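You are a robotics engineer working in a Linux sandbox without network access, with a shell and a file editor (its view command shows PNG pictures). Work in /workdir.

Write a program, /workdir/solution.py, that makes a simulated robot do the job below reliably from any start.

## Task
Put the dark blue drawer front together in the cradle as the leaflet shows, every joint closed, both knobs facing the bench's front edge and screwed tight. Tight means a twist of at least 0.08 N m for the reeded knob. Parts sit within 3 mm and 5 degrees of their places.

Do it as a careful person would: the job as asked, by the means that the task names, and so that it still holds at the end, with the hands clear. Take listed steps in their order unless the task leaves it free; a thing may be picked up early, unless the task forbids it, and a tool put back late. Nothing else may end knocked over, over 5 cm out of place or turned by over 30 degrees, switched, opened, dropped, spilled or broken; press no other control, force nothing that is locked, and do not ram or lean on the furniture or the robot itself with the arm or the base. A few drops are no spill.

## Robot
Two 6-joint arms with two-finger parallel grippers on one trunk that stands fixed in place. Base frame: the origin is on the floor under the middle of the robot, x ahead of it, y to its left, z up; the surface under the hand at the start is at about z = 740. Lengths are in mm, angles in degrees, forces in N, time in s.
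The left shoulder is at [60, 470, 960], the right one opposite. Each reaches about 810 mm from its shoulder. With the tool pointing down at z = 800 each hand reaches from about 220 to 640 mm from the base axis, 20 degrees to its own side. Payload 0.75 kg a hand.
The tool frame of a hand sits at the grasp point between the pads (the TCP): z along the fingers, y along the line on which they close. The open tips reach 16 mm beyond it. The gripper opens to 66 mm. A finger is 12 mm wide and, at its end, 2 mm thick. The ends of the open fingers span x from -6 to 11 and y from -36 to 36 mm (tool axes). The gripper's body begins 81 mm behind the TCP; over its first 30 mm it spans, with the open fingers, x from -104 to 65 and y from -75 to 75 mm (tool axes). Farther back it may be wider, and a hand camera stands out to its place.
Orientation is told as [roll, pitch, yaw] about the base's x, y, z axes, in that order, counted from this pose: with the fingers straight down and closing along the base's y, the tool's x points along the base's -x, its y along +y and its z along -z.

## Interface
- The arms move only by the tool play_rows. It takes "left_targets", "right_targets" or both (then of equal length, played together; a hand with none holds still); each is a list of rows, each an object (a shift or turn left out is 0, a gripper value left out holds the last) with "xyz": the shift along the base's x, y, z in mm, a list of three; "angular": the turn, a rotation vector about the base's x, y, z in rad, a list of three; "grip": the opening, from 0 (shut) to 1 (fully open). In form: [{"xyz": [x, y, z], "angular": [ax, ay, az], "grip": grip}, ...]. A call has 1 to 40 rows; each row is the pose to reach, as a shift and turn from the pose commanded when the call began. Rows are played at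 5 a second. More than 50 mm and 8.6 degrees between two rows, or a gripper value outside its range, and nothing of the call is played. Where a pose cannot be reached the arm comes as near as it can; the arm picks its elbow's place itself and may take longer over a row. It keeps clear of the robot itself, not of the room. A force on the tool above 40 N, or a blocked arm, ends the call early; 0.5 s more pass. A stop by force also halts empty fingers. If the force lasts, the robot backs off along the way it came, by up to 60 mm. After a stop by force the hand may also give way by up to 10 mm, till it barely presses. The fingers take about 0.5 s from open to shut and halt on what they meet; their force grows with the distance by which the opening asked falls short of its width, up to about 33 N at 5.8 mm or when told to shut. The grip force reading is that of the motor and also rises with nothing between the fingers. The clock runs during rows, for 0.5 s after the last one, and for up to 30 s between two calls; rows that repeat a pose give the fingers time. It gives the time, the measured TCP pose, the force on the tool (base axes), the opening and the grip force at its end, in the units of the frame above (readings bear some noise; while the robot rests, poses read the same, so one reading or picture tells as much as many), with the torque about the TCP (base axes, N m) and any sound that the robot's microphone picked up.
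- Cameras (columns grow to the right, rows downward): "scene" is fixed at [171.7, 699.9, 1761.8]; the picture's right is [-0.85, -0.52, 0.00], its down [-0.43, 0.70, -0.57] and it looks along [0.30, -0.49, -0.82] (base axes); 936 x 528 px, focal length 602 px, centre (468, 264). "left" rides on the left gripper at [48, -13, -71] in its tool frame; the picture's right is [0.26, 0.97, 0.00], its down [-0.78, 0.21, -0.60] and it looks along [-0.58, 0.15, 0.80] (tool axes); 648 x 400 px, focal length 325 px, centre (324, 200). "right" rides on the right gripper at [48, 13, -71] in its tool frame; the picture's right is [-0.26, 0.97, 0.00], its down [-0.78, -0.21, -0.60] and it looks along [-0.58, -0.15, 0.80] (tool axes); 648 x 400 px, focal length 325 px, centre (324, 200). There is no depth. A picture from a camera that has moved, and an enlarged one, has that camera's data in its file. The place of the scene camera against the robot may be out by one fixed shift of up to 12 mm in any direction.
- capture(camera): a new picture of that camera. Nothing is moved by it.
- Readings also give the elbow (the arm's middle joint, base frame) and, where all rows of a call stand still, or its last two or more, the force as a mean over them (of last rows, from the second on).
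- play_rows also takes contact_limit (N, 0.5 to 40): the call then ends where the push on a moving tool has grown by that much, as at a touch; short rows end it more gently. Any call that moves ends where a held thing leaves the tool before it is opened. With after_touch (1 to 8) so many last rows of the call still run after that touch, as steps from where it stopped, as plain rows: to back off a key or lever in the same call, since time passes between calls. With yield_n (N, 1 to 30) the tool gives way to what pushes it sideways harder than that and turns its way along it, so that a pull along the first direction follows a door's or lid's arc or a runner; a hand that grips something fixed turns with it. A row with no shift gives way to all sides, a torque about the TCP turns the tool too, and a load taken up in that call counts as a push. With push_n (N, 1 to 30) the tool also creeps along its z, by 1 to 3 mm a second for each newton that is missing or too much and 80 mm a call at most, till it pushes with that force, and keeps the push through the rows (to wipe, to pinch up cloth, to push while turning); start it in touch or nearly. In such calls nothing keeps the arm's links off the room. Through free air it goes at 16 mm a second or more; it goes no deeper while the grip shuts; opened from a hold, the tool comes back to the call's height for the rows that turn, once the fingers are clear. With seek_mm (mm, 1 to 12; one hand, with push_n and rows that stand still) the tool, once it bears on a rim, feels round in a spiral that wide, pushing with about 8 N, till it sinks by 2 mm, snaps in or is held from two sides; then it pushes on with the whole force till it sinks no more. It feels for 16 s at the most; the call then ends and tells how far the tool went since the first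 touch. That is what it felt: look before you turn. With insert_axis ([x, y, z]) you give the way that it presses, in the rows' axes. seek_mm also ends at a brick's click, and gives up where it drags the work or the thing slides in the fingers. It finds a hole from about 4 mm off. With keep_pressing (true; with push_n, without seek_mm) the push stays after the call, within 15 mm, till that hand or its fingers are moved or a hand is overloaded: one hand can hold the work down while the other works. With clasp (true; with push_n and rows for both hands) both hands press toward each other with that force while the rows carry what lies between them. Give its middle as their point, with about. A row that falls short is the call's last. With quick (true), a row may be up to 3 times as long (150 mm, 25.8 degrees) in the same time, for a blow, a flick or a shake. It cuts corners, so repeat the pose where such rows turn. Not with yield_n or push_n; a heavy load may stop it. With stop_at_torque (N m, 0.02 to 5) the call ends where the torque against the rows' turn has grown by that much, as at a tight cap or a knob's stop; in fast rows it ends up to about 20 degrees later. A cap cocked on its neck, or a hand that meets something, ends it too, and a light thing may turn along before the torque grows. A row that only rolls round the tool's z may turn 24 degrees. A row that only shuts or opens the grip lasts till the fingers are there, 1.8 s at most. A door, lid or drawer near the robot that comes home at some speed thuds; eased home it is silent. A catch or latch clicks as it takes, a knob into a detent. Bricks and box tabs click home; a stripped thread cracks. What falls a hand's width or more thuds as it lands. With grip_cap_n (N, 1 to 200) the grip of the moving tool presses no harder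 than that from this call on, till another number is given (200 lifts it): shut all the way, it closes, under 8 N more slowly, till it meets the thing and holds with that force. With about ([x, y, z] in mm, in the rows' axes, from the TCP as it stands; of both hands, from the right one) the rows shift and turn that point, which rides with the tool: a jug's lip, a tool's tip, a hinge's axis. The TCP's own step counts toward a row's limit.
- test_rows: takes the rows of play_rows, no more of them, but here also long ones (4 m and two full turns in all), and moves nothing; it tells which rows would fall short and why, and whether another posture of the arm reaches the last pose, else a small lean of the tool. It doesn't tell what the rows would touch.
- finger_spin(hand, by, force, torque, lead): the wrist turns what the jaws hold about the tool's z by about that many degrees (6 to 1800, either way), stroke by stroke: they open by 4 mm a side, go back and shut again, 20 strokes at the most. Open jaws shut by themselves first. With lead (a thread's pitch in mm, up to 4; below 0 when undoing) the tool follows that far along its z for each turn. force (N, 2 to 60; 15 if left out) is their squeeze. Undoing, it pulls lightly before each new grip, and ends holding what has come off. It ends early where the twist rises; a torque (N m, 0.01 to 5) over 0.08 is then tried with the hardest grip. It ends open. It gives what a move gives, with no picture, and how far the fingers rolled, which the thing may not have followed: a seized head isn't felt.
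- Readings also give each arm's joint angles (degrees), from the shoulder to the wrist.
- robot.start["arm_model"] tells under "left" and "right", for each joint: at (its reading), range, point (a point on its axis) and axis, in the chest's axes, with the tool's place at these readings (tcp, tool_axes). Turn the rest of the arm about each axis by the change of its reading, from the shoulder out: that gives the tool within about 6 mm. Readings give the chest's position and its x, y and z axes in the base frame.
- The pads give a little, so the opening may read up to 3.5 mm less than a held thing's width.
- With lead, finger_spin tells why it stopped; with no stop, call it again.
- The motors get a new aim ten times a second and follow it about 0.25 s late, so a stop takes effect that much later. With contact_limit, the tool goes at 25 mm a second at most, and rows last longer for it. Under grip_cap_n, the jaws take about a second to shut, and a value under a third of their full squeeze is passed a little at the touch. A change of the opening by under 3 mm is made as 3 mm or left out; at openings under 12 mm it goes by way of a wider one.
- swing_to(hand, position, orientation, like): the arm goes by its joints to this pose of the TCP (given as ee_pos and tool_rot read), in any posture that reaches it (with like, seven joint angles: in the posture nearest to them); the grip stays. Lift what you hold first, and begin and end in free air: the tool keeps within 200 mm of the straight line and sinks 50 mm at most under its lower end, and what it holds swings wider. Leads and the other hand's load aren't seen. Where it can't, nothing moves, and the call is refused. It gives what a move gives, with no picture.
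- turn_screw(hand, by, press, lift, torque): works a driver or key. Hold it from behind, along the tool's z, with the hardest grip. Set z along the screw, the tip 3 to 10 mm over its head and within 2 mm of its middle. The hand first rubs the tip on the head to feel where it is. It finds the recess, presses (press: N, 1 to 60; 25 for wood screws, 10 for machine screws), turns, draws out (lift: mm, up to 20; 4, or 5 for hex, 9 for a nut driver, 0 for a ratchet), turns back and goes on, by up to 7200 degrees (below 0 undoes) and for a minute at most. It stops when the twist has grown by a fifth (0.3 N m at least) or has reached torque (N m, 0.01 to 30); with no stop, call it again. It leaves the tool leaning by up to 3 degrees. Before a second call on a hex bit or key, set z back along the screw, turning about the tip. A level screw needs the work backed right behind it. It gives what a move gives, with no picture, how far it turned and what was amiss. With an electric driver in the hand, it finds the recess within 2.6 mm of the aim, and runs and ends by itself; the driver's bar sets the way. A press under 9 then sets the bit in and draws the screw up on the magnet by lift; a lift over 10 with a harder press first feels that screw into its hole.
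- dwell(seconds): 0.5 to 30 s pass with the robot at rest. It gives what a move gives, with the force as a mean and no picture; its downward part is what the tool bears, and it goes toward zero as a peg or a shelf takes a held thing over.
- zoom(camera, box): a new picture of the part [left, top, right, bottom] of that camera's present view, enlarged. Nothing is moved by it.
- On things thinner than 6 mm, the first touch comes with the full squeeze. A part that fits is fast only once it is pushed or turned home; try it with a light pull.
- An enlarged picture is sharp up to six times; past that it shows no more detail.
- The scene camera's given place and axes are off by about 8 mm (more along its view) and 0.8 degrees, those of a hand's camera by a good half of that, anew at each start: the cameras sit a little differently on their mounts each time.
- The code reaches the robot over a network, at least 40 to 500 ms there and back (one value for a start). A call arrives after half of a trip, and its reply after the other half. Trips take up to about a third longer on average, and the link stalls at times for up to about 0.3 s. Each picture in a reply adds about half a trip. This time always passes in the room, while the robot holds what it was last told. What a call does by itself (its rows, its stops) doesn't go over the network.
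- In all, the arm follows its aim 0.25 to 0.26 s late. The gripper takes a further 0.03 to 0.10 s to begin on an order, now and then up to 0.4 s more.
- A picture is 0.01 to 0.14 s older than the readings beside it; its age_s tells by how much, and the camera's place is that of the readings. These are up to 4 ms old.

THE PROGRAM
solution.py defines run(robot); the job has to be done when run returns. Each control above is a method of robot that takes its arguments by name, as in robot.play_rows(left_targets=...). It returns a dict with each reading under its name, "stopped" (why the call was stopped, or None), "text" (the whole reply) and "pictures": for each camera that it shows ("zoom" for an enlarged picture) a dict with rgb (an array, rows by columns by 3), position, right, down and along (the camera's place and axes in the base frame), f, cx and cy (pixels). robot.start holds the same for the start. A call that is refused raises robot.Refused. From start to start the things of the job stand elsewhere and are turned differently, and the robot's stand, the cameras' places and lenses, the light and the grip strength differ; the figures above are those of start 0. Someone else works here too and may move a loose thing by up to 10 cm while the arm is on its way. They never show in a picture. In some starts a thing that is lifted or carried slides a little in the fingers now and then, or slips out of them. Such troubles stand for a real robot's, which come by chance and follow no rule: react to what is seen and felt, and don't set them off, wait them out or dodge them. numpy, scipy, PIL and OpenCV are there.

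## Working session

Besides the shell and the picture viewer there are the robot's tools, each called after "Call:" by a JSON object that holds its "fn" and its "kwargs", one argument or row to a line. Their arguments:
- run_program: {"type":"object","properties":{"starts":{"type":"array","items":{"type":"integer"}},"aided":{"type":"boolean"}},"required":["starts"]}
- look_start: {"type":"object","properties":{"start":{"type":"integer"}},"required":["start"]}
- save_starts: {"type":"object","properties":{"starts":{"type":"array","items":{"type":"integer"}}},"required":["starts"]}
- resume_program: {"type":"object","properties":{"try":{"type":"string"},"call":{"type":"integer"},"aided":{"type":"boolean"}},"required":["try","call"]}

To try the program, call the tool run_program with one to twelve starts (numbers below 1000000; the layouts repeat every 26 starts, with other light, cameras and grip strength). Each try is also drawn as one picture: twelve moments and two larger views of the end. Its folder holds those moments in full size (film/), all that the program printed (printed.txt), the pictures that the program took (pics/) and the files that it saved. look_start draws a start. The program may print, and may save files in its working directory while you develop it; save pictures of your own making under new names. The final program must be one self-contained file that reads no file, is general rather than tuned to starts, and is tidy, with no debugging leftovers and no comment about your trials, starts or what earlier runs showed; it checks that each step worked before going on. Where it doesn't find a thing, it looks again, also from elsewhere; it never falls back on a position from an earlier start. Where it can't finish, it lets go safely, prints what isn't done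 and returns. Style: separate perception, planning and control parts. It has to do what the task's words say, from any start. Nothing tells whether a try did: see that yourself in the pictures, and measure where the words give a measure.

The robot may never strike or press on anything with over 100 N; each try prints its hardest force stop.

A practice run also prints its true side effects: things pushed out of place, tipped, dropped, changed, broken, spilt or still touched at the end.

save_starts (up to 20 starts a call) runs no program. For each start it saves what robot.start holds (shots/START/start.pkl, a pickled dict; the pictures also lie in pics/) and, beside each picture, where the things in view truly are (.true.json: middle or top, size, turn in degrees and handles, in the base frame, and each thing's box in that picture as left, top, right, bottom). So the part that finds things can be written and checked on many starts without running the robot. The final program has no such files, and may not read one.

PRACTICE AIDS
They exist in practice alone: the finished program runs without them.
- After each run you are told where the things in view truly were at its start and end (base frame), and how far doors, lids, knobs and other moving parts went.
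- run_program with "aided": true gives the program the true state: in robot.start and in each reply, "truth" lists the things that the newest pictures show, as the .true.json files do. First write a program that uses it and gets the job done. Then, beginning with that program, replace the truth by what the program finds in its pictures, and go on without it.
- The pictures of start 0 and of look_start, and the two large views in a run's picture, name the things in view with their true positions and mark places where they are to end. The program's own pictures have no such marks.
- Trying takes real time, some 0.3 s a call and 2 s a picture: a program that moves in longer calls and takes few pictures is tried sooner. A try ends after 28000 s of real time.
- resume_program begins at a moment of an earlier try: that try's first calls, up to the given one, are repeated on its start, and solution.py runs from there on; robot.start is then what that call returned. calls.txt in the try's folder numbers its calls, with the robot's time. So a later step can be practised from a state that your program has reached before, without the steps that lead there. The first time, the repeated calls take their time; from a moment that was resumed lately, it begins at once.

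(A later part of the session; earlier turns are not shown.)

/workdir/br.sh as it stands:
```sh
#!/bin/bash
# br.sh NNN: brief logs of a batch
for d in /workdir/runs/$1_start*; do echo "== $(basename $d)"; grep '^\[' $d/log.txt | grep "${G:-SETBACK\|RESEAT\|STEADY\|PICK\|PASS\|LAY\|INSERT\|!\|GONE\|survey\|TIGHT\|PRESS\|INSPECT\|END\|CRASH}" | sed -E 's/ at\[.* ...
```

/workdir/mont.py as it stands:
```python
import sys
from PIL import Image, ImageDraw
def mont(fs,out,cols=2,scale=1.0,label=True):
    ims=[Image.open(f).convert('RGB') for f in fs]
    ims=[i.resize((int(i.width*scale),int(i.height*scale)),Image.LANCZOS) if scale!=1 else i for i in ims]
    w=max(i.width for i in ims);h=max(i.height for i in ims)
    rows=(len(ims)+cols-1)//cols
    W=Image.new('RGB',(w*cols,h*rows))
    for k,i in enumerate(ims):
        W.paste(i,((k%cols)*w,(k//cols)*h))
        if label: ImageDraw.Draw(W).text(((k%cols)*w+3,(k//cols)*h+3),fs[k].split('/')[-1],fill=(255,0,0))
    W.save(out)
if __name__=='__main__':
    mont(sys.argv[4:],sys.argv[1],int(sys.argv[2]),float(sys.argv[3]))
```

```bash
cd /workdir && W=200 ./br.sh 022 | sed -n '331,$p' | cut -c1-190
```

```text
[416 615] PICK rail 133 right w45 c 2.7 top rail
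[425 634] PASS rail 133 w20 c 0.6 [361.6  31.5 940.1]
[442 667] INSERT top rail left cost 0.3
[487 727] PICK knob 88 left w30 c 0.4 left knob
[497 748] INSERT left knob left cost 0.2
[520 785] TIGHTEN left knob
[521 792] STEADY right w20 c 1.6
[610 949] TIGHT True
[622 974] INSPECT [] [] 0.9 [ 0.2 -0.4 -0.2] [ 1.5 -0.8  0.4] [ 0.3 -1.  -0.3] [-1.7 -0.4  0.4] [ 0.6  0.7 -0.6] [ 1.3 -1.1 -1.1] [ 0.9 -1.3  0.2] [-0.5 -1.4 -0.4]
[623 976] PICK knob 117 right w30 c 1.0 right knob
[625 986] SETBACK Lost("the knob isn't where it should be") ['fill', 'pick', 'close_on', 'find', 'expect']
[640 1010] survey tied 5 of 8 [] 3s
[641 1016] PICK knob 182 right w30 c 1.0 right knob
[650 1028] INSERT right knob right cost 0.8
[674 1066] TIGHTEN right knob
[675 1071] STEADY left w20 c 0.6
[770 1211] TIGHT False
[788 1234] TIGHT False
[806 1256] TIGHT False
[820 1274] TIGHT True
[832 1299] INSPECT [] [] 0.4 [-0.5  0.9 -0.5] [-0.1  0.3 -0.5] [-0.5  1.  -0.2] [-0.2  0.5 -0.2] [-0.4  2.8 -0.8] [-0.6  0.7 -0.9] [ 0.4  1.1 -0. ] [-0.7  1.3 -0.6] [-0.4  1.6 -0.4]
[835 1312] END The drawer front is done.
== 022_start22
[11 10] survey tied 8 of 8 [] 20s
[18 45] PICK rail 12 left w20 c 0.3 bottom rail
[29 61] INSERT bottom rail left cost 0.1
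[70 98] PICK panel 98 left w5 c 7.6 None
[80 115] LAY panel 98 [489.6 653.2 744. ] cost 1.2
[90 137] PICK upright 47 left w45 c 0.4 left stile
[98 150] INSERT left stile left cost 0.1
[138 186] PICK upright 33 left w45 c 2.2 right stile
[147 202] PASS upright 33 w20 c 0.4 [359.5  81.7 868.5]
[162 233] INSERT right stile right cost 0.0
[195 267] PICK upright 40 left w45 c 0.3 muntin
[203 284] INSERT muntin left cost 0.0
[236 323] PICK panel 98 left w5 c 0.2 left panel
[245 343] INSERT left panel left cost 0.4
[283 394]   ! play_rows stopped in row 1 (left hand): the held thing left the tool; the commanded pose is now the measured one | stopped in row 1 (left hand): the held thing left the tool; t
[288 399] SETBACK Lost("the panel isn't where it should be") ['fill', 'deliver', 'insert', 'fit', 'find', 'expect']
[289 401] RESEAT left panel
[293 406] SETBACK Lost("the panel isn't where it should be") ['reseat', 'close_on', 'find', 'expect']
[308 433] survey tied 7 of 8 [] 17s
[309 451] PICK upright 325 left w20 c 7.6 muntin
[320 468] SETBACK Setback("the hand doesn't get to the upright") ['fill', 'pick', 'close_on']
[320 468] PICK upright 325 left w20 c 7.4 muntin
[322 470] SETBACK Lost("the upright isn't where it should be") ['fill', 'pick', 'close_on', 'find', 'expect']
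[338 499] survey tied 7 of 8 ['upright'] 26s
[348 538] survey tied 13 of 14 ['upright'] 14s
[358 568] survey tied 19 of 20 ['upright'] 13s
[358 568] SETBACK Setback('not found: upright') ['take_stock', 'survey']
[373 600] survey tied 7 of 8 ['upright'] 8s
[383 620] survey tied 12 of 14 ['upright'] 18s
[393 654] survey tied 18 of 20 ['upright'] 19s
[393 654] SETBACK Setback('not found: upright') ['take_stock', 'survey']
[408 691] survey tied 7 of 8 ['upright'] 11s
[418 714] survey tied 12 of 14 ['upright'] 18s
[428 749] survey tied 18 of 20 ['upright'] 13s
[428 749] SETBACK Setback('not found: upright') ['take_stock', 'survey']
[430 767] END Not done: muntin, left panel, right panel, top rail, left knob, right knob
== 022_start23
[11 10] survey tied 8 of 8 [] 14s
[15 33]     look upright 30 d1.0/0.3 83/107 49/59 53/65  GONE ['knob 77'] ERR [-1.9 -0.3  1.3]
[32 59] survey tied 8 of 8 [] 5s
[33 65] PICK panel 12 right w5 c 7.0 None
[41 76] LAY panel 12 [ 458.7 -539.6  744. ] cost 1.3
[51 92] PICK rail 7 left w45 c 3.0 bottom rail
[59 103] PASS rail 7 w20 c 1.2 [361.3  68.  874.7]
[73 122] INSERT bottom rail right cost 0.4
[100 149]     look rail 7 d3.0/0.5 83/151 57/62 57/62  GONE ['rail 9'] ERR [ 0.2 -2.5 -0.4]
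[120 176] survey tied 8 of 8 [] 3s
[121 180] PICK upright 16 left w45 c 0.3 left stile
[130 194] INSERT left stile left cost 0.0
[161 221] PICK upright 30 left w45 c 2.0 right stile
[169 233] PASS upright 30 w20 c 0.3 [412.4  52.1 887.6]
[183 255] INSERT right stile right cost 0.0
[185 264]     look upright 30 d2.5/1.5 69/92 28/45 35/44  GONE ['rail 266'] ERR [ 0.1 -0.   2. ]
[225 309] survey tied 7 of 8 [] 3s
[226 313] PICK upright 23 left w45 c 0.6 muntin
[235 326] INSERT muntin left cost 0.3
[241 344]     look upright 23 d0.1/0.3 79/155 99/114 100/114  GONE ['rail 281'] ERR [-1.6 -0.5 -1.1]
[285 386] survey tied 6 of 8 [] 4s
[288 395] PICK panel 12 right w5 c 0.1 right panel
[296 412] INSERT right panel right cost 0.1
[332 450] PICK panel 123 right w5 c 0.8 left panel
[340 463] INSERT left panel right cost 0.5
[374 504] SETBACK Setback('no part for the top rail can be taken') ['fill']
[374 504] SETBACK Setback('no part for the top rail can be taken') ['fill']
[388 529] survey tied 6 of 8 [] 1s
[389 532] SETBACK Setback('no part for the top rail can be taken') ['fill']
[389 532] SETBACK Setback('no part for the top rail can be taken') ['fill']
[403 553] survey tied 5 of 8 [] 1s
[404 555] SETBACK Setback('no part for the top rail can be taken') ['fill']
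[404 555] SETBACK Setback('no part for the top rail can be taken') ['fill']
[418 576] survey tied 5 of 8 [] 1s
[419 579] SETBACK Setback('no part for the top rail can be taken') ['fill']
[421 589] END Not done: top rail, left knob, right knob
== 022_start24
[11 15] survey tied 1 of 8 ['rail', 'panel', 'upright', 'cradle'] 6s
[21 38] survey tied 0 of 14 ['rail', 'panel', 'upright', 'cradle'] 0s
[31 60] survey tied 0 of 20 ['rail', 'panel', 'upright', 'cradle'] 0s
[31 60] SETBACK Setback('not found: rail, panel, upright, cradle') ['take_stock', 'survey']
[46 85] survey tied 0 of 8 ['rail', 'panel', 'upright', 'cradle'] 0s
[56 102] survey tied 0 of 14 ['rail', 'panel', 'upright', 'cradle'] 0s
[66 124] survey tied 0 of 20 ['rail', 'panel', 'upright', 'cradle'] 0s
[66 124] SETBACK Setback('not found: rail, panel, upright, cradle') ['take_stock', 'survey']
[81 149] survey tied 0 of 8 ['rail', 'panel', 'upright', 'cradle'] 0s
[91 166] survey tied 0 of 14 ['rail', 'panel', 'upright', 'cradle'] 0s
[101 188] survey tied 0 of 20 ['rail', 'panel', 'upright', 'cradle'] 0s
[101 188] SETBACK Setback('not found: rail, panel, upright, cradle') ['take_stock', 'survey']
[116 214] survey tied 0 of 8 ['rail', 'panel', 'upright', 'cradle'] 0s
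[126 231] survey tied 0 of 14 ['rail', 'panel', 'upright', 'cradle'] 0s
[136 252] survey tied 0 of 20 ['rail', 'panel', 'upright', 'cradle'] 0s
[136 252] SETBACK Setback('not found: rail, panel, upright, cradle') ['take_stock', 'survey']
[151 278] survey tied 0 of 8 ['rail', 'panel', 'upright', 'cradle'] 0s
[161 295] survey tied 0 of 14 ['rail', 'panel', 'upright', 'cradle'] 0s
[171 317] survey tied 0 of 20 ['rail', 'panel', 'upright', 'cradle'] 0s
[171 317] SETBACK Setback('not found: rail, panel, upright, cradle') ['take_stock', 'survey']
[186 343] survey tied 0 of 8 ['rail', 'panel', 'upright', 'cradle'] 0s
[196 360] survey tied 0 of 14 ['rail', 'panel', 'upright', 'cradle'] 0s
[206 381] survey tied 0 of 20 ['rail', 'panel', 'upright', 'cradle'] 0s
[206 381] SETBACK Setback('not found: rail, panel, upright, cradle') ['take_stock', 'survey']
[221 407] survey tied 0 of 8 ['rail', 'panel', 'upright', 'cradle'] 0s
[231 424] survey tied 0 of 14 ['rail', 'panel', 'upright', 'cradle'] 0s
[241 446] survey tied 0 of 20 ['rail', 'panel', 'upright', 'cradle'] 0s
[241 446] SETBACK Setback('not found: rail, panel, upright, cradle') ['take_stock', 'survey']
[243 454] END Not done: bottom rail, left stile, right stile, muntin, left panel, right panel, top rail, left knob, right knob
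== 022_start25
[11 10] survey tied 8 of 8 [] 20s
[13 35] SETBACK Lost("the upright isn't where it should be") ['take_stock', 'identify', 'expect']
[28 58] survey tied 8 of 8 [] 6s
[33 73] PICK rail 104 left w20 c 0.8 bottom rail
[41 88] INSERT bottom rail left cost 0.5
[72 114] PICK upright 307 left w45 c 0.4 left stile
[81 130] INSERT left stile left cost 0.2
[111 157] PICK upright 117 left w45 c 3.0 right stile
[120 174] PASS upright 117 w20 c 0.7 [363.6 -95.2 889.8]
[135 200] INSERT right stile right cost 0.0
[186 247] PICK upright 111 left w45 c 0.3 muntin
[194 264]   ! play_rows stopped in row 6 (left hand): the held thing left the tool; the commanded pose is now the measured one | stopped in row 6 (left hand): the held thing left the tool; t
[194 264] SETBACK Lost("the upright isn't where it should be") ['fill', 'pick', 'glide', 'follow']
[209 285] survey tied 7 of 8 [] 1s
[210 288] PICK upright 358 left w45 c 0.3 muntin
[219 300] INSERT muntin left cost 0.2
[262 341] PICK panel 8 right w5 c 0.4 right panel
[271 363] INSERT right panel right cost 0.2
[314 402] PICK panel 11 right w5 c 3.3 left panel
[323 418] PASS panel 11 w8 c 0.6 [414.5 -81.1 866.5]
[324 422]   ! play_rows stopped in row 8 (right hand): the held thing left the tool; the commanded pose is now the measured one | stopped in row 8 (right hand): the held thing left the tool;
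[324 422] SETBACK Lost("the panel isn't where it should be") ['fill', 'deliver', 'pass_on', 'travel', 'follow']
[339 446] survey tied 7 of 8 [] 2s
[340 450] PICK panel 367 right w5 c 7.2 left panel
[348 464] LAY panel 367 [ 495.3 -352.8  744. ] cost 6.3
[358 484] PICK panel 367 right w5 c 1.9 left panel
[366 496] PASS panel 367 w8 c 0.5 [344.6 -27.1 878. ]
[380 518] INSERT left panel left cost 0.3
[416 558] PICK rail 101 right w45 c 4.0 top rail
[425 572] PASS rail 101 w20 c 0.9 [337.8  56.6 875.3]
[439 589] INSERT top rail left cost 0.2
[489 632] PICK knob 350 left w30 c 2.5 left knob
[493 644] SETBACK Lost("the knob isn't where it should be") ['fill', 'pick', 'close_on', 'find', 'expect']
[508 666] survey tied 5 of 8 [] 4s
[509 672] PICK knob 252 right w30 c 6.1 left knob
[518 687] INSERT right knob right cost 1.2
[610 767] TIGHTEN right knob
[611 769] STEADY left w20 c 1.1
[685 887] TIGHT False
[704 908] TIGHT True
[716 931] INSPECT [] [] 2.0 [ 0.4  0.3 -1. ] [0.4 0.4 0.5] [ 0.9 -0.  -0.6] [ 0.8  0.7 -0.4] [ 0.9  1.4 -1.3] [ 0.4 -0.2 -1. ] [ 2.  -0.4 -0.1] [ 0.   1.3 -1.4]
[717 932] PICK knob 416 left w30 c 7.1 left knob
[719 942] SETBACK Lost("the knob isn't where it should be") ['fill', 'pick', 'close_on', 'find', 'expect']
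[734 963] survey tied 5 of 8 ['knob'] 7s
[744 981] survey tied 9 of 14 [] 2s
[745 985] PICK knob 527 left w30 c 0.4 left knob
[747 993] SETBACK Lost("the knob isn't where it should be") ['fill', 'pick', 'close_on', 'find', 'expect']
[762 1016] survey tied 5 of 8 [] 3s
[763 1020] PICK knob 562 left w30 c 1.6 left knob
[765 1028] SETBACK Lost("the knob isn't where it should be") ['fill', 'pick', 'close_on', 'find', 'expect']
[767 1042] END Not done: left knob
```

```bash
cd /workdir && cat dev/f_scene.py
```

```text
# ======================================================================================
# Perception: the scene as it is known
# ======================================================================================


class Thing:
    """A thing of the job. It lies loose, is held by a hand, or is placed in the cradle."""

    def __init__(self, name, family, kind):
        self.name, self.family, self.kind, self.frame = name, family, kind, Frame(name)
        self.holder, self.grasp, self.placed = None, None, False
        self.grooves, self.identified = {}, family not in ("rail", "upright")


class Scene:
    """The things, the arms' true postures and the cameras' true places."""

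    NUMBERS = {"rail": 2, "panel": 2, "upright": 3, "cradle": 1, "knob": 2}
    SCENE_CAMERA = spread(0.8, (10, 10, 16))

    def __init__(self, start):
        self.belief, self.things = Belief(), []
        self.names, self.balances = itertools.count(), {}
        self.tools, self.opening, self.q = {}, {}, {}
        for hand in SIDE:
            self.belief.put(hand, np.zeros(13), ToolFrame.ERRORS)
            self.belief.put(hand + " play", np.zeros(6), ToolFrame.PLAY)
            self.belief.put(hand + " camera", nominal_mount(hand), spread(0.4, (2.8, 2.8, 4.5)))
            self.tools[hand] = ToolFrame(hand, hand + " play", joint_angles(hand, tool_reading(start, hand)), 0)
        self.belief.put("scene camera", camera_reading(start["pictures"]["scene"]), self.SCENE_CAMERA)

    def read(self, q, opening):
        """Takes in the arms' readings."""
        self.opening = dict(opening)
        for hand, tool in self.tools.items():
            travel = np.abs(q[hand] - tool.q)
            if travel.max() > 0.2 * DEG:
                self.belief.fade(tool.play, np.exp(-travel / (8 * DEG) - travel.max()), ToolFrame.PLAY)
                self.belief.loosen(hand, 0.02 * np.sqrt(min(travel.max(), 1)) * ToolFrame.ERRORS)
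            tool.q, tool.torques = q[hand], Posture(hand, q[hand]).weight_torques(*self.load(hand))

    @property
    def cradle(self):
        return next((thing for thing in self.things if thing.kind is CRADLE), None)

    def held(self, hand):
        return next((thing for thing in self.things if thing.holder == hand), None)

    def load(self, hand):
        thing = self.held(hand)
        return (thing.kind.mass, self.belief.values[thing.name][:3, 3]) if thing else (0.0, np.zeros(3))

    def pose(self, thing):
        return self.belief.pose(thing.frame)

    def tool(self, hand):
        return self.belief.pose(self.tools[hand])

    def camera(self, name):
        return Frame(name + " camera", self.tools.get(name))

    def readings_for(self, hand, tool):
        """The joint readings at which the tool truly has this pose; None if it is out of reach."""
        q = joint_angles(hand, shifted(tool, -self.belief.values[hand][10:]))
        if q is None:
            return None
        return q - self.tools[hand].slack(self.belief.values, Posture(hand, q).weight_torques(*self.load(hand)))

    def loose(self, family=None):
        return [t for t in self.things if not (t.placed or t.holder) and family in (None, t.family)]

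    def missing(self):
        return [family for family, number in self.NUMBERS.items()
                if sum(thing.family == family for thing in self.things) < number]

    def add(self, family, kind, T, sigma):
        thing = Thing(f"{family} {next(self.names)}", family, kind)
        self.belief.put(thing.name, T, sigma)
        self.things.append(thing)
        return thing

    def remove(self, thing):
        """Forgets a thing, and whatever sits on it."""
        for child in [t for t in self.things if t.frame.parent is thing.frame]:
            self.remove(child)
        self.things.remove(thing)
        self.belief.drop(thing.name)

    def turn(self, thing, by):
        """Gives a held thing other axes, in which it looks the same."""
        self.belief.turn(thing.name, by)
        thing.grasp = thing.grasp.turned(inverse(by))

    def attach(self, thing, parent, T, sigma):
        thing.frame.parent = parent
        self.belief.put(thing.name, T, sigma)

    def hold(self, hand, thing, grasp):
        """Notes that a hand has shut on a thing, which squares it and centres it between the pads."""
        T = self.belief.relative(thing.frame, self.tools[hand])[0]
        closing, spot = T[:3, :3] @ grasp.tool[:3, 1], apply(T, grasp.tool[:3, 3])
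        if thing.kind is KNOB or grasp.swivels:
            closing, spot = unit(EY - T[1, 0] * T[:3, 0]), apply(T, grasp.tool[0, 3] * EX)
        square = rotation(cross(closing, EY))
        T = pose(square @ T[:3, :3], square @ (T[:3, 3] - spot) + spot * (1, 0, 1))
        thing.holder, thing.grasp, thing.placed = hand, grasp, False
        self.attach(thing, self.tools[hand], T, spread((1.2, 1.5, 1.2), (1.5, 0.8, 1.5), T[:3, :3].T))

    def let_go(self, thing):
        """Notes that a thing now rests on the bench."""
        thing.holder = thing.grasp = None
        self.attach(thing, None, self.pose(thing), spread(1, 1.2))

    def seat(self, thing, base, offset):
        """Notes that a thing now sits in its joint on another, though perhaps not quite home."""
        thing.holder, thing.grasp, thing.placed = None, None, True
        self.attach(thing, base.frame, offset, spread(0.6, (0.5, 0.7, 2.5)))

    def sway(self):
        """Notes that the front may have leant over a little in its cradle, and its parts in their joints."""
        def lean(things, degrees, height):
            twist = degrees * DEG * np.r_[EY, cross(height * EZ, EY)]
            self.belief.loosen_together({t.name: np.linalg.solve(twists(values[t.name]), twist) for t in things})

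        values = self.belief.values
        for rail in [t for t in self.things if t.placed and t.frame.parent is self.cradle.frame]:
            parts = [t for t in self.things if t.frame.parent is rail.frame]
            lean([rail], 1.2, PLATE + 10)
            lean(parts, 0.6, RAIL_HEIGHT / 2 - 5)
            for part in parts:
                lean([part], 0.4 if part.family == "upright" else 0.15, RAIL_HEIGHT / 2 - 5)

    # Views

    def robot_bodies(self, tools):
        bodies = []
        for hand, tool in tools.items():
            posture = Posture(hand, tool.q)
            bodies += [(Fixed(pose(None, side * self.opening[hand] / 2 * EY), tool), shape)
                       for side, shape in FINGERS.items()]
            bodies += [(tool, HAND_BODY), (Fixed(posture.fore_frame), FOREARM_BODY),
                       (Fixed(posture.upper_frame), UPPER_ARM_BODY)]
        return bodies + [(None, ROBOT_BASE), (None, BENCH_TOP)]

    def view(self, camera, raw, zoomed=False, lasting=False):
        """A view of a new picture. A lasting one stays valid when the arms have moved on."""
        picture = Picture(raw, self.balances.get(camera) if zoomed else None)
        self.balances[camera] = picture.balance
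        tools = self.tools
        if lasting:
            tools = {hand: ToolFrame(hand, tool.play, tool.q, tool.torques) for hand, tool in tools.items()}
            if camera in tools:
                tools[camera].play = f"past play {next(self.names)}"
                self.belief.put(tools[camera].play, np.zeros(6), ToolFrame.PLAY)
        return View(picture, Frame(camera + " camera", tools.get(camera)), self.robot_bodies(tools))

    def forget_views(self):
        for name in [name for name in self.belief.values if name.startswith("past play")]:
            self.belief.drop(name)

    def bodies(self):
        return [(thing.frame, thing.kind.shape) for thing in self.things]

    def fit(self, views, things, sweep=True):
        bodies = self.bodies()
        return Fit(self.belief, [view.with_bodies(bodies) for view in views], [t.frame for t in things]).run(sweep)

    def place_camera(self, hand, view):
        """Finds where a hand's camera truly sits, from the fingers that it sees."""
        fingers = [frame for frame, shape in view.bodies
                   if shape in FINGERS.values() and frame.parent is view.camera.parent]
        name = hand + " camera"
        for scale in (1.0, 0.3):
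            self.belief.put(name, self.belief.values[name], scale * spread(0.4, (2.8, 2.8, 4.5)))
            fit = Fit(self.belief, [view], fingers, 12).run()
            fit.accept()
        self.belief.loosen(name, spread(0.1, 0.3))
        return min(fit.support(finger)[0] for finger in fingers) > 0.5

    def track(self, views, watched):
        """Takes in some views; returns those of the watched things that they don't show where they should be."""
        rest = [thing for thing in self.things if thing not in watched]
        fit = self.fit(views, rest)
        found, expected = fit.total()
        if found >= 0.5 * expected:
            fit.accept()
            for thing in self.loose():
                if thing in rest and fit.support(thing.frame)[0] < 0.25 and 20 < fit.support(thing.frame)[1] < found:
                    self.remove(thing)
        return [thing for thing in watched if not self._follow(views, thing)]

    def _follow(self, views, thing):
        """Finds a thing again that may have slid a little, slid by more, or been turned."""
        before, usual = self.belief.state(), None
        best = (0.35 if thing.holder else 0.5, None)
        for start, size, handicap, enough in self._guesses(thing):
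            if best[0] > enough:
                break
            self.belief.values[thing.name] = before[0][thing.name] @ start
            self.belief.loosen(thing.name, self._slide_doubt(thing, size))
            fit = self.fit(views, [thing])
            found, expected = fit.counts[thing.frame]
            usual = expected if usual is None else usual
            score = found / max(expected, usual, 1) - handicap * (1 + 30 / (found + 10))
            if usual <= 8:
                score = bool(thing.holder or thing.placed) - handicap
            if score > best[0]:
                fit.accept()
                best = (score, self.belief.state())
            self.belief.restore(before)
        self.belief.restore(best[1] or before)
        return bool(best[1])

    def _guesses(self, thing):
        """Where a thing may be: a move in its axes, a doubt, a handicap, and the score that makes the guess needless."""
        yield np.eye(4), 0.4, 0, 1
        yield np.eye(4), 5, 0.045, 0.93
        pivots = [pose(R) for R in (rot_z(np.pi / 2), np.eye(3), rot_x(np.pi / 2))]
        if thing.holder:
            pivots = [inverse(self.belief.values[thing.name])] + pivots[:thing.grasp.swivels]
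        for angle, pivot in itertools.product((15, -15, 30, -30, 45, -45)[:6 if thing.holder else 2], pivots):
            yield pivot @ pose(rot_y(angle * DEG)) @ inverse(pivot), 5, 0.15, 0.6

    def _slide_doubt(self, thing, size):
        if not thing.holder:
            return spread((0.4 * size, 0.4 * size, size), size, self.pose(thing)[:3, :3].T)
        root = spread((0.3 * size, size, 0.3 * size), (size, 0.2 * size, size), self.belief.values[thing.name][:3, :3].T)
        rocks = thing.kind is KNOB
        return np.c_[root, spread(size * np.array([2 * thing.grasp.swivels, rocks, rocks]), 0)]

    # Telling parts apart

    @staticmethod
    def narrow_face(thing, side):
        """A narrow long face of a rail or upright: its normal and a grid of points across and along it."""
        normal, along = (side * EZ, 130 * EY) if thing.family == "rail" else (side * EY, 40 * EZ)
        return normal, 22.5 * normal + np.arange(-8, 9)[:, None, None] * EX + np.linspace(-1, 1, 15)[:, None] * along

    def read_grooves(self, view, thing):
        """Notes for each narrow face that the view shows well whether it has the dark stripe of a groove."""
        T, camera = self.pose(thing), self.belief.pose(view.camera)
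        placed = [(self.belief.pose(frame), shape) for frame, shape in self.bodies() + view.bodies]
        for side in (-1, 1):
            normal, points = self.narrow_face(thing, side)
            pixels, depth = view.picture.pixels(camera, apply(T, points))
            lips = pixels[[0, -1]].reshape(-1, 2)
            met = first_hits(camera[:3, 3], view.picture.rays(camera, lips), placed)[0]
            shown = ((np.abs(met - depth[[0, -1]].ravel()) < 2) & view.picture.shows(lips, 2)).reshape(2, -1).all(0)
            sight = apply(inverse(T), camera[:3, 3]) - points[8]
            shown &= (np.abs(sight[:, 0]) < 1.6 * sight @ normal) & (np.linalg.norm(pixels[0] - pixels[-1], axis=1) > 11)
            if shown.sum() >= 4:
                profile = view.picture.read(pixels[:, shown])[..., 0].mean(1)
                dip = min(profile[k] / min(profile[1:k].max(), profile[k + 1:-1].max()) for k in range(4, 13))
                thing.grooves.setdefault(side, []).append(dip)

    def grooved(self, thing, side):
        """Whether a narrow face has a groove; None if that isn't known."""
        dip = np.median(thing.grooves.get(side, [0.6]))
        return None if 0.5 < dip < 0.7 else bool(dip < 0.6)

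    def identify(self):
        """Settles each rail's and upright's kind and which way round it lies; returns the faces still to be seen."""
        unseen = []
        for thing in self.loose("rail") + self.loose("upright"):
            faces = {side: self.grooved(thing, side) for side in (-1, 1)}
            kinds = [t.kind for t in self.things if t.family == "upright" and t is not thing and t.identified]
            one_groove = thing.family == "rail" or MUNTIN in kinds or False in faces.values()
            if thing.identified:
                continue
            if thing.family == "upright" and (all(faces.values()) or kinds.count(STILE) == 2):
                thing.kind, thing.identified = MUNTIN, True
            elif one_groove and faces[-1] != faces[1]:
                thing.kind, thing.identified = RAIL if thing.family == "rail" else STILE, True
                if faces[-1] or faces[1] is False:
                    self.belief.turn(thing.name, HALF_TURN_X)
            else:
                unseen += [(thing, side) for side in (-1, 1) if faces[side] is None or faces[-1] is faces[1] is False]
                continue
            return self.identify()
        return unseen

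    # Finding things

    def bench_map(self, views):
        sights = []
        for view in views:
            camera = self.belief.pose(view.camera)
            placed = [(self.belief.pose(frame), shape) for frame, shape in view.bodies + self.bodies()
                      if shape is not BENCH_TOP and shape is not CRADLE.shape]
            sights.append((view.picture, camera, silhouette(view.picture, camera, placed)))
        return BenchMap(sights)

    def relax(self, share):
        """Forgets a share of what is known of the cameras and of where things are."""
        for hand in SIDE:
            self.belief.loosen(hand, share * ToolFrame.ERRORS)
        self.belief.loosen("scene camera", share * self.SCENE_CAMERA)
        for thing in self.things:
            if thing.frame.parent is None:
                self.belief.loosen(thing.name, share * self._rest_doubt(thing.family, self.pose(thing), 5, 12))

    def align(self, view):
        """Corrects a camera's pose by the things known so far; False if it shows too little of them."""
        fit = self.fit([view], self.things)
        found, expected = fit.total()
        if found < max(0.65 * expected, 25):
            return False
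        fit.accept()
        self.relax(0.1)
        return True

    def survey(self, views):
        """Finds what is missing, taking in each view as soon as known things tie it to the others."""
        tied, rest = [], list(views)
        while rest:
            fresh = [view for view in rest if self.align(view)] if self.things else rest[:1]
            if not fresh:
                break
            tied, rest = tied + fresh, [view for view in rest if view not in fresh]
            self._refit(tied)
            self.discover(tied if self.things else fresh)
        self._refit(tied)
        if self.missing():
            self.discover(tied, thorough=True)
            self._refit(tied)
        self._review(tied)
        return tied

    def _review(self, views):
        """Forgets each placed part that the views don't bear out, provided that it turns up elsewhere."""
        placed = [thing for thing in self.things if thing.placed and thing.kind is not CRADLE]
        fit = placed and self.fit(views, placed, False)
        for thing in placed:
            share, count = fit.support(thing.frame)
            if thing in self.things and share < 0.4 and count > 10:
                things, state = list(self.things), self.belief.state()
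                self.remove(thing)
                self.discover(views, thorough=True)
                if thing.family in self.missing():
                    self.things = things
                    self.belief.restore(state)

    def _refit(self, views):
        """Fits everything anew to some views, and forgets the loose things that they don't bear out."""
        if self.things:
            self.relax(0.5)
            fit = self.fit(views, self.things, False)
            wide = Fit(self.belief, fit.views, fit.wanted).reach_out().run(False)
            fit = max(fit, wide, key=lambda fit: fit.total()[0])
            fit.accept()
            for thing in self.loose():
                share, count = fit.support(thing.frame)
                if share < 0.7 and count > 8:
                    self.remove(thing)

    def discover(self, views, thorough=False):
        """Looks for all missing things in some views, the large ones first; if thorough, also for tumbled ones."""
        for family in self.missing():
            while family in self.missing():
                best = (0.65, None)
                for kind, T, slant in self._candidates(self.bench_map(views), family, thorough):
                    for turn in (0, np.pi / 2) if kind is PANEL else (0,):
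                        best = max(best, self._try(views, family, kind, T @ pose(rot_x(turn)), slant), key=lambda b: b[0])
                    if best[0] > 0.88:
                        break
                if best[1] is None:
                    break
                self._adopt(views[0].camera, family, *best[1:])

    @staticmethod
    def _candidates(bench, family, thorough):
        """Kinds and poses that a missing thing may have, the likeliest first, each with the doubt of its slant."""
        matches = sorted(((score, pattern.kind, T) for pattern in PATTERNS[family]
                          for score, T in bench.match(pattern, 3) if score > pattern.least), key=lambda match: -match[0])
        yield from ((kind, T, 0) for _, kind, T in matches)
        if family == "knob" or thorough and family != "cradle":
            yield from ((kind, there, 5) for _, kind, T in matches[:3] for there in tumbled(kind, T))

    @staticmethod
    def _rest_doubt(family, T, turn, shift, slant=0):
        tilt, up = np.maximum({"panel": (5, 6), "cradle": (0.02, 0.05)}.get(family, (0.5, 0.5)), slant)
        return spread((tilt, tilt, turn), (shift, shift, up), T[:3, :3].T)

    def _try(self, views, family, kind, T, slant):
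        """How well a thing fits the views when it lies about like this: a score, its kind, pose and doubt."""
        before = self.belief.state()
        self.belief.cov *= 0.02
        thing = self.add(family, kind, T, self._rest_doubt(family, T, 2.5 + slant / 2, 3.5 + slant / 3, slant))
        fit = self.fit(views, [thing]).run(False)
        fit.accept()
        share, count = fit.support(thing.frame)
        T, doubt = self.pose(thing), np.linalg.cholesky(self.belief.doubt(thing.frame))
        self.things.remove(thing)
        self.belief.restore(before)
        score = share * count / (count + 2) - 0.07 * bool(slant)
        possible = T[0, 3] > BENCH_FRONT - 12 and (kind is CRADLE or not self._occupied(kind, T))
        return score * possible, kind, T, doubt

    def _adopt(self, camera, family, kind, T, doubt):
        """Takes in a new thing, whose pose is known as that camera sees it."""
        thing = self.add(family, kind, T, self._rest_doubt(family, T, 15, 80))
        thing.placed = kind is CRADLE
        self.belief.observe(thing.frame, camera, inverse(self.belief.pose(camera)) @ T,
                            np.c_[2 * doubt, spread((3, 3, 0), (0, 0, 30), T[:3, :3].T)])
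        self._lay_flat(thing)

    def _occupied(self, kind, T):
        points = apply(T, kind.blocks[0][0] + 0.5 * (kind.probes - kind.blocks[0][0]))
        return any(np.any(np.all(np.abs(apply(inverse(self.pose(thing)), points) - centre) < half, axis=1))
                   for thing in self.things if thing.kind is not CRADLE for centre, half in thing.kind.blocks[:1])

    def _lay_flat(self, thing):
        """Takes a part that lies nearly flat on the bench to lie exactly so."""
        T = self.pose(thing)
        up = np.round(T[2, :3])
        if T[2, :3] @ up > np.cos(1.5 * DEG) and np.abs(up).sum() == 1:
            flat = pose(rotation(cross(T[:3, :3] @ up, EZ)) @ T[:3, :3], T[:3, 3])
            height = apply(flat, thing.kind.probes)[:, 2].min() - BENCH_Z
            if abs(height) < 2.5:
                self.belief.observe(thing.frame, None, shifted(flat, -height * EZ),
                                    spread((0.2, 0.2, 40), (50, 50, 0.3), T[:3, :3].T))
```

```bash
cd /workdir && cat dev/e_search.py; cat exp/s1.py; ls runs/022_start24/pics | head -24; sed -n 1,3p runs/022_start24/log.txt | cut -c1-300
```

```text
# ======================================================================================
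# Perception: finding things anywhere on the bench
# ======================================================================================


def silhouette(picture, camera, placed):
    """A mask of the pixels that some (pose, shape) pairs cover."""
    mask = np.zeros(picture.size[::-1], np.uint8)
    for T, shape in placed:
        for solid in shape.solids:
            points = apply(inverse(camera) @ T, solid.points)
            a, b = points[solid.edges[:, 0]], points[solid.edges[:, 1]]
            cut = (a[:, 2] < 20) != (b[:, 2] < 20)
            share = (20 - a[cut, 2:]) / (b[cut, 2:] - a[cut, 2:])
            points = np.vstack([points[points[:, 2] >= 20], a[cut] + share * (b[cut] - a[cut])])
            if len(points) > 2:
                pixels = np.clip(picture.pixels(np.eye(4), points)[0], -30000, 30000).astype(np.int32)
                cv2.fillConvexPoly(mask, cv2.convexHull(pixels), 1)
    return mask


class BenchMap:
    """Some pictures laid over the bench: at a chosen height, where it shows paint, wood, brass or paper."""

    CELL = 3.0
    XS, YS = np.arange(BENCH_FRONT - 30, 830, CELL), np.arange(-780, 820, CELL)

    def __init__(self, sights):
        """Each sight is a picture, its camera's pose and the mask of what hides the bench in it."""
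        self.layers, self.maps = [], {}
        grid = self._grid(BENCH_Z)[15::6, ::6]
        for picture, camera, hidden in sights:
            free = 1 - cv2.dilate(hidden, np.ones((7, 7), np.uint8))
            pixels, depth = picture.pixels(camera, grid)
            pixels = pixels[picture.shows(pixels) & (depth > 0)].astype(int)
            pixels = pixels[free[pixels[:, 1], pixels[:, 0]] > 0]
            if len(pixels) > 5:
                colours = self._colours(picture.channels, picture.channels[pixels[:, 1], pixels[:, 0]])
                self.layers.append((picture, camera, colours * free[..., None]))

    @staticmethod
    def _colours(channels, samples):
        bench = np.median(samples[samples[:, 0] >= np.median(samples[:, 0])], axis=0)
        light = channels[..., 0] / bench[0]
        warmth = channels[..., 1] / (channels[..., 0] + 0.02) - bench[1] / (bench[0] + 0.02)
        green = channels[..., 2] / (channels[..., 0] + 0.02) - bench[2] / (bench[0] + 0.02)
        paint = np.clip((-warmth - 0.1) / 0.1, 0, 1) * (light < 0.8) * (green < 0.15)
        wood = np.clip((warmth - 0.12) / 0.1, 0, 1) * (light > 0.35)
        brass = np.clip((warmth - 0.55) / 0.2, 0, 1) * (light > 0.1)
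        paper = np.clip((-warmth - 0.05) / 0.03, 0, 1)
        return np.dstack([paint, wood * (1 - brass), brass, paper, np.ones_like(light)]).astype(np.float32)

    def _grid(self, height):
        return np.stack([*np.meshgrid(self.XS, self.YS, indexing="ij"), np.full((len(self.XS), len(self.YS)), height)], -1)

    def at(self, height):
        """Maps of the four colours from -1 (not there) through 0 (unseen) to 1."""
        if height not in self.maps:
            grid, total = self._grid(height), 0
            for picture, camera, colours in self.layers:
                pixels, depth = picture.pixels(camera, grid)
                steepness = (camera[2, 3] - height) / np.linalg.norm(grid - camera[:3, 3], axis=-1)
                weight = (depth > 0) * np.maximum(steepness, 0) ** 4 * np.minimum(picture.f / np.abs(depth), 1)
                total = total + weight[..., None] * cv2.remap(colours, pixels.astype(np.float32), None, cv2.INTER_LINEAR)
            total = total + np.zeros((*grid.shape[:2], 5))
            self.maps[height] = ((2 * total[..., :4] - total[..., 4:]) / (total[..., 4:] + 0.003)).astype(np.float32)
        return self.maps[height]

    def bare(self, footprints):
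        """Where the bench was seen with nothing on it or near, or nothing but things with these outlines."""
        colour, known = self.at(BENCH_Z + 10)[..., :3].max(-1), np.zeros((len(self.XS), len(self.YS)), np.uint8)
        for points in footprints:
            cv2.fillConvexPoly(known, cv2.convexHull(self.cells(points)[:, ::-1].astype(np.int32)), 1)
        near = cv2.dilate(known, np.ones((15, 15), np.uint8)) > 0
        return cv2.erode(((colour < -0.3) | (near & (colour < 0.3)) | (known > 0)).astype(np.uint8), np.ones((5, 5), np.uint8))

    @classmethod
    def cells(cls, points):
        return ((points[:, :2] - (cls.XS[0], cls.YS[0])) / cls.CELL).astype(int)

    def leaflet(self, middle):
        """The points of the bench that the leaflet covers or hides."""
        grid = self._grid(BENCH_Z)
        paper = (self.at(BENCH_Z)[..., 3] > 0.2) & (np.abs(grid[..., 1] - middle) < 720) & (grid[..., 0] > 400)
        paper = cv2.morphologyEx(paper.astype(np.uint8), cv2.MORPH_OPEN, np.ones((7, 7), np.uint8))
        return grid[paper > 0]

    def match(self, pattern, count):
        """The best few (score, pose) pairs of a pattern."""
        values = self.at(pattern.height)[..., pattern.colour]
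        rows, columns = np.nonzero(cv2.erode(values, np.ones((3, 3))) > 0.3)
        if not len(rows):
            return []
        border = pattern.reach // 2
        top, left = max(rows.min() - border, 0), max(columns.min() - border, 0)
        values = values[top:rows.max() + border + 1, left:columns.max() + border + 1]
        scores = np.array([cv2.filter2D(values, -1, kernel, borderType=cv2.BORDER_CONSTANT)
                           for kernel in pattern.kernels])
        best, turn, found = scores.max(0), scores.argmax(0), []
        for _ in range(count):
            i, j = np.unravel_index(best.argmax(), best.shape)
            place = pose(rot_z(pattern.turns[turn[i, j]]), (self.XS[top + i], self.YS[left + j], BENCH_Z))
            found.append((best[i, j], place @ pattern.rest))
            cv2.circle(best, (int(j), int(i)), int(pattern.apart / self.CELL), -1.0, -1)
        return found


class Pattern:
    """What a thing shows from above when it rests in some way: patches of its colour, and a rim without."""

    def __init__(self, kind, attitude, lift, height, colour, patches, turns, apart, least=0.4):
        self.kind, self.colour, self.apart, self.least = kind, colour, apart, least
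        self.rest, self.height, self.turns = pose(attitude, lift * EZ), BENCH_Z + height, np.array(turns) * DEG
        self.reach = int(max(np.hypot(abs(x) + a / 2 + 12, abs(y) + b / 2 + 12) for x, y, a, b in patches) / BenchMap.CELL)
        ticks = np.arange(-self.reach, self.reach + 1) * BenchMap.CELL
        xs, ys = np.meshgrid(ticks, ticks, indexing="ij")
        self.kernels = [self._kernel(xs * np.cos(t) + ys * np.sin(t), ys * np.cos(t) - xs * np.sin(t), patches)
                        for t in self.turns]

    @staticmethod
    def _kernel(xs, ys, patches):
        def area(x, y, a, b):
            cover = (np.clip((a / 2 - np.abs(xs - x)) / BenchMap.CELL + 0.5, 0, 1)
                     * np.clip((b / 2 - np.abs(ys - y)) / BenchMap.CELL + 0.5, 0, 1))
            return cover / cover.sum()

        kernel = 0
        for x, y, a, b in patches:
            rim = sum(area(x + s * (a / 2 + 6), y, 8, b) + area(x, y + s * (b / 2 + 6), a, 8) for s in (-1, 1))
            kernel = kernel + (area(x, y, a - 2, b - 2) / 2 - rim / 8) / len(patches)
        return kernel.astype(np.float32)


PATTERNS = {
    "cradle": [Pattern(CRADLE, np.eye(3), 0, 34, 1,
                       [(0, s * 190, 60, 20) for s in (-1, 1)]
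                       + [(t * 20.5, s * 125, 20, 70) for s in (-1, 1) for t in (-1, 1)], range(-40, 41, 2), 100, 0.15)],
    "rail": [Pattern(RAIL, np.eye(3), 22.5, 45, 0, [(0, 0, 20, 360)], range(-90, 90, 2), 25),
             Pattern(RAIL, FACE_UP, 10, 20, 0, [(0, 0, 45, 360)], range(-90, 90, 2), 40)],
    "panel": [Pattern(PANEL, FACE_UP, 10, 14, 0, [(0, 0, 118, 130)], range(-90, 90, 4), 80)],
    "upright": [Pattern(MUNTIN, FACE_UP, 10, 20, 0, [(0, 0, 100, 45)], range(-90, 90, 5), 40),
                Pattern(MUNTIN, rot_x(np.pi / 2), 22.5, 45, 0, [(0, 0, 20, 100)], range(-90, 90, 5), 25)],
    "knob": [Pattern(KNOB, FACE_UP, 0, 20, 2, [(0, 0, 26, 26)], (0, 45), 25)],
}


def tumbled(kind, T):
    """The poses in which a part that has fallen would show from above much as it does at T."""
    def on_bench(there):
        return shifted(there, (BENCH_Z - apply(there, kind.shape.points)[:, 2].min()) * EZ)

    if kind is KNOB:
        attitudes = [FACE_DOWN] + [rot_z(turn * DEG) @ TOPPLED for turn in range(0, 360, 30)]
        return [on_bench(pose(R, T[:3, 3] + 16 * R[:, 0])) for R in attitudes]
    level = np.flatnonzero(np.abs(T[2, :3]) < 0.5)
    spans = np.ptp(kind.shape.points, axis=0)[level[::-1]]
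    rises = sorted(itertools.product((0, -20, 20, -40, 40), repeat=2), key=np.linalg.norm)[1:]
    leans = np.arcsin(np.clip(rises / spans, -0.8, 0.8)) @ np.eye(3)[level]
    return [on_bench(T @ pose(rotation(lean))) for lean in leans] + [shifted(T, lift * EZ) for lift in (20, 40, 57)]
import sys; sys.path.insert(0,'/workdir/exp')
from off import *
S,V,_=load(sys.argv[1]); s=int(sys.argv[1].split('start')[1].split('/')[0])
old=Scene._try
def tr(self,views,family,kind,T,sl):
    t0=time.time(); r=old(self,views,family,kind,T,sl)
    if sys.argv[2] in ('v',family): print('  try',len(views),family,sl,T[:3,3].round(),T[:3,0].round(1),'->',r[2][:3,3].round(),r[2][:3,0].round(2),r[2][2,:3].round(2),'%.2f'%r[0],'%.1fs'%(time.time()-t0))
    return r
if len(sys.argv)>2: Scene._try=tr
t0=time.time(); tied=S.survey(V); print(len(tied),len(V),'%.1fs'%(time.time()-t0),compare(S,s),S.missing())
f=S.fit(tied,S.things,False); print([(t.name,'%.2f/%d'%f.support(t.frame)) for t in S.things])
sheet([draw(S,[v]) for v in V],3)
000_left.json
000_left.png
000_right.json
000_right.png
000_scene.json
000_scene.png
002_scene.json
002_scene.png
003_left.json
003_left.png
004_right.json
004_right.png
006_left.json
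006_left.png
008_right.json
008_right.png
010_scene.json
010_scene.png
011_left.json
011_left.png
012_right.json
012_right.png
016_scene.json
016_scene.png
[11 15] survey tied 1 of 8 kn54[ 415 -338  740] kn211[481 532 740] ['rail', 'panel', 'upright', 'cradle'] 6s
[21 38] survey tied 0 of 14 kn54[ 415 -338  740] kn211[481 532 740] ['rail', 'panel', 'upright', 'cradle'] 0s
[31 60] survey tied 0 of 20 kn54[ 415 -338  740] kn211[481 532 740] ['rail', 'panel', 'upright', 'cradle'] 0s
```

```bash
cd /workdir && python3 mont.py /tmp/a.png 3 0.7 $(ls runs/022_start24/pics/*.png | head -8)
```

```text
(no output)
```

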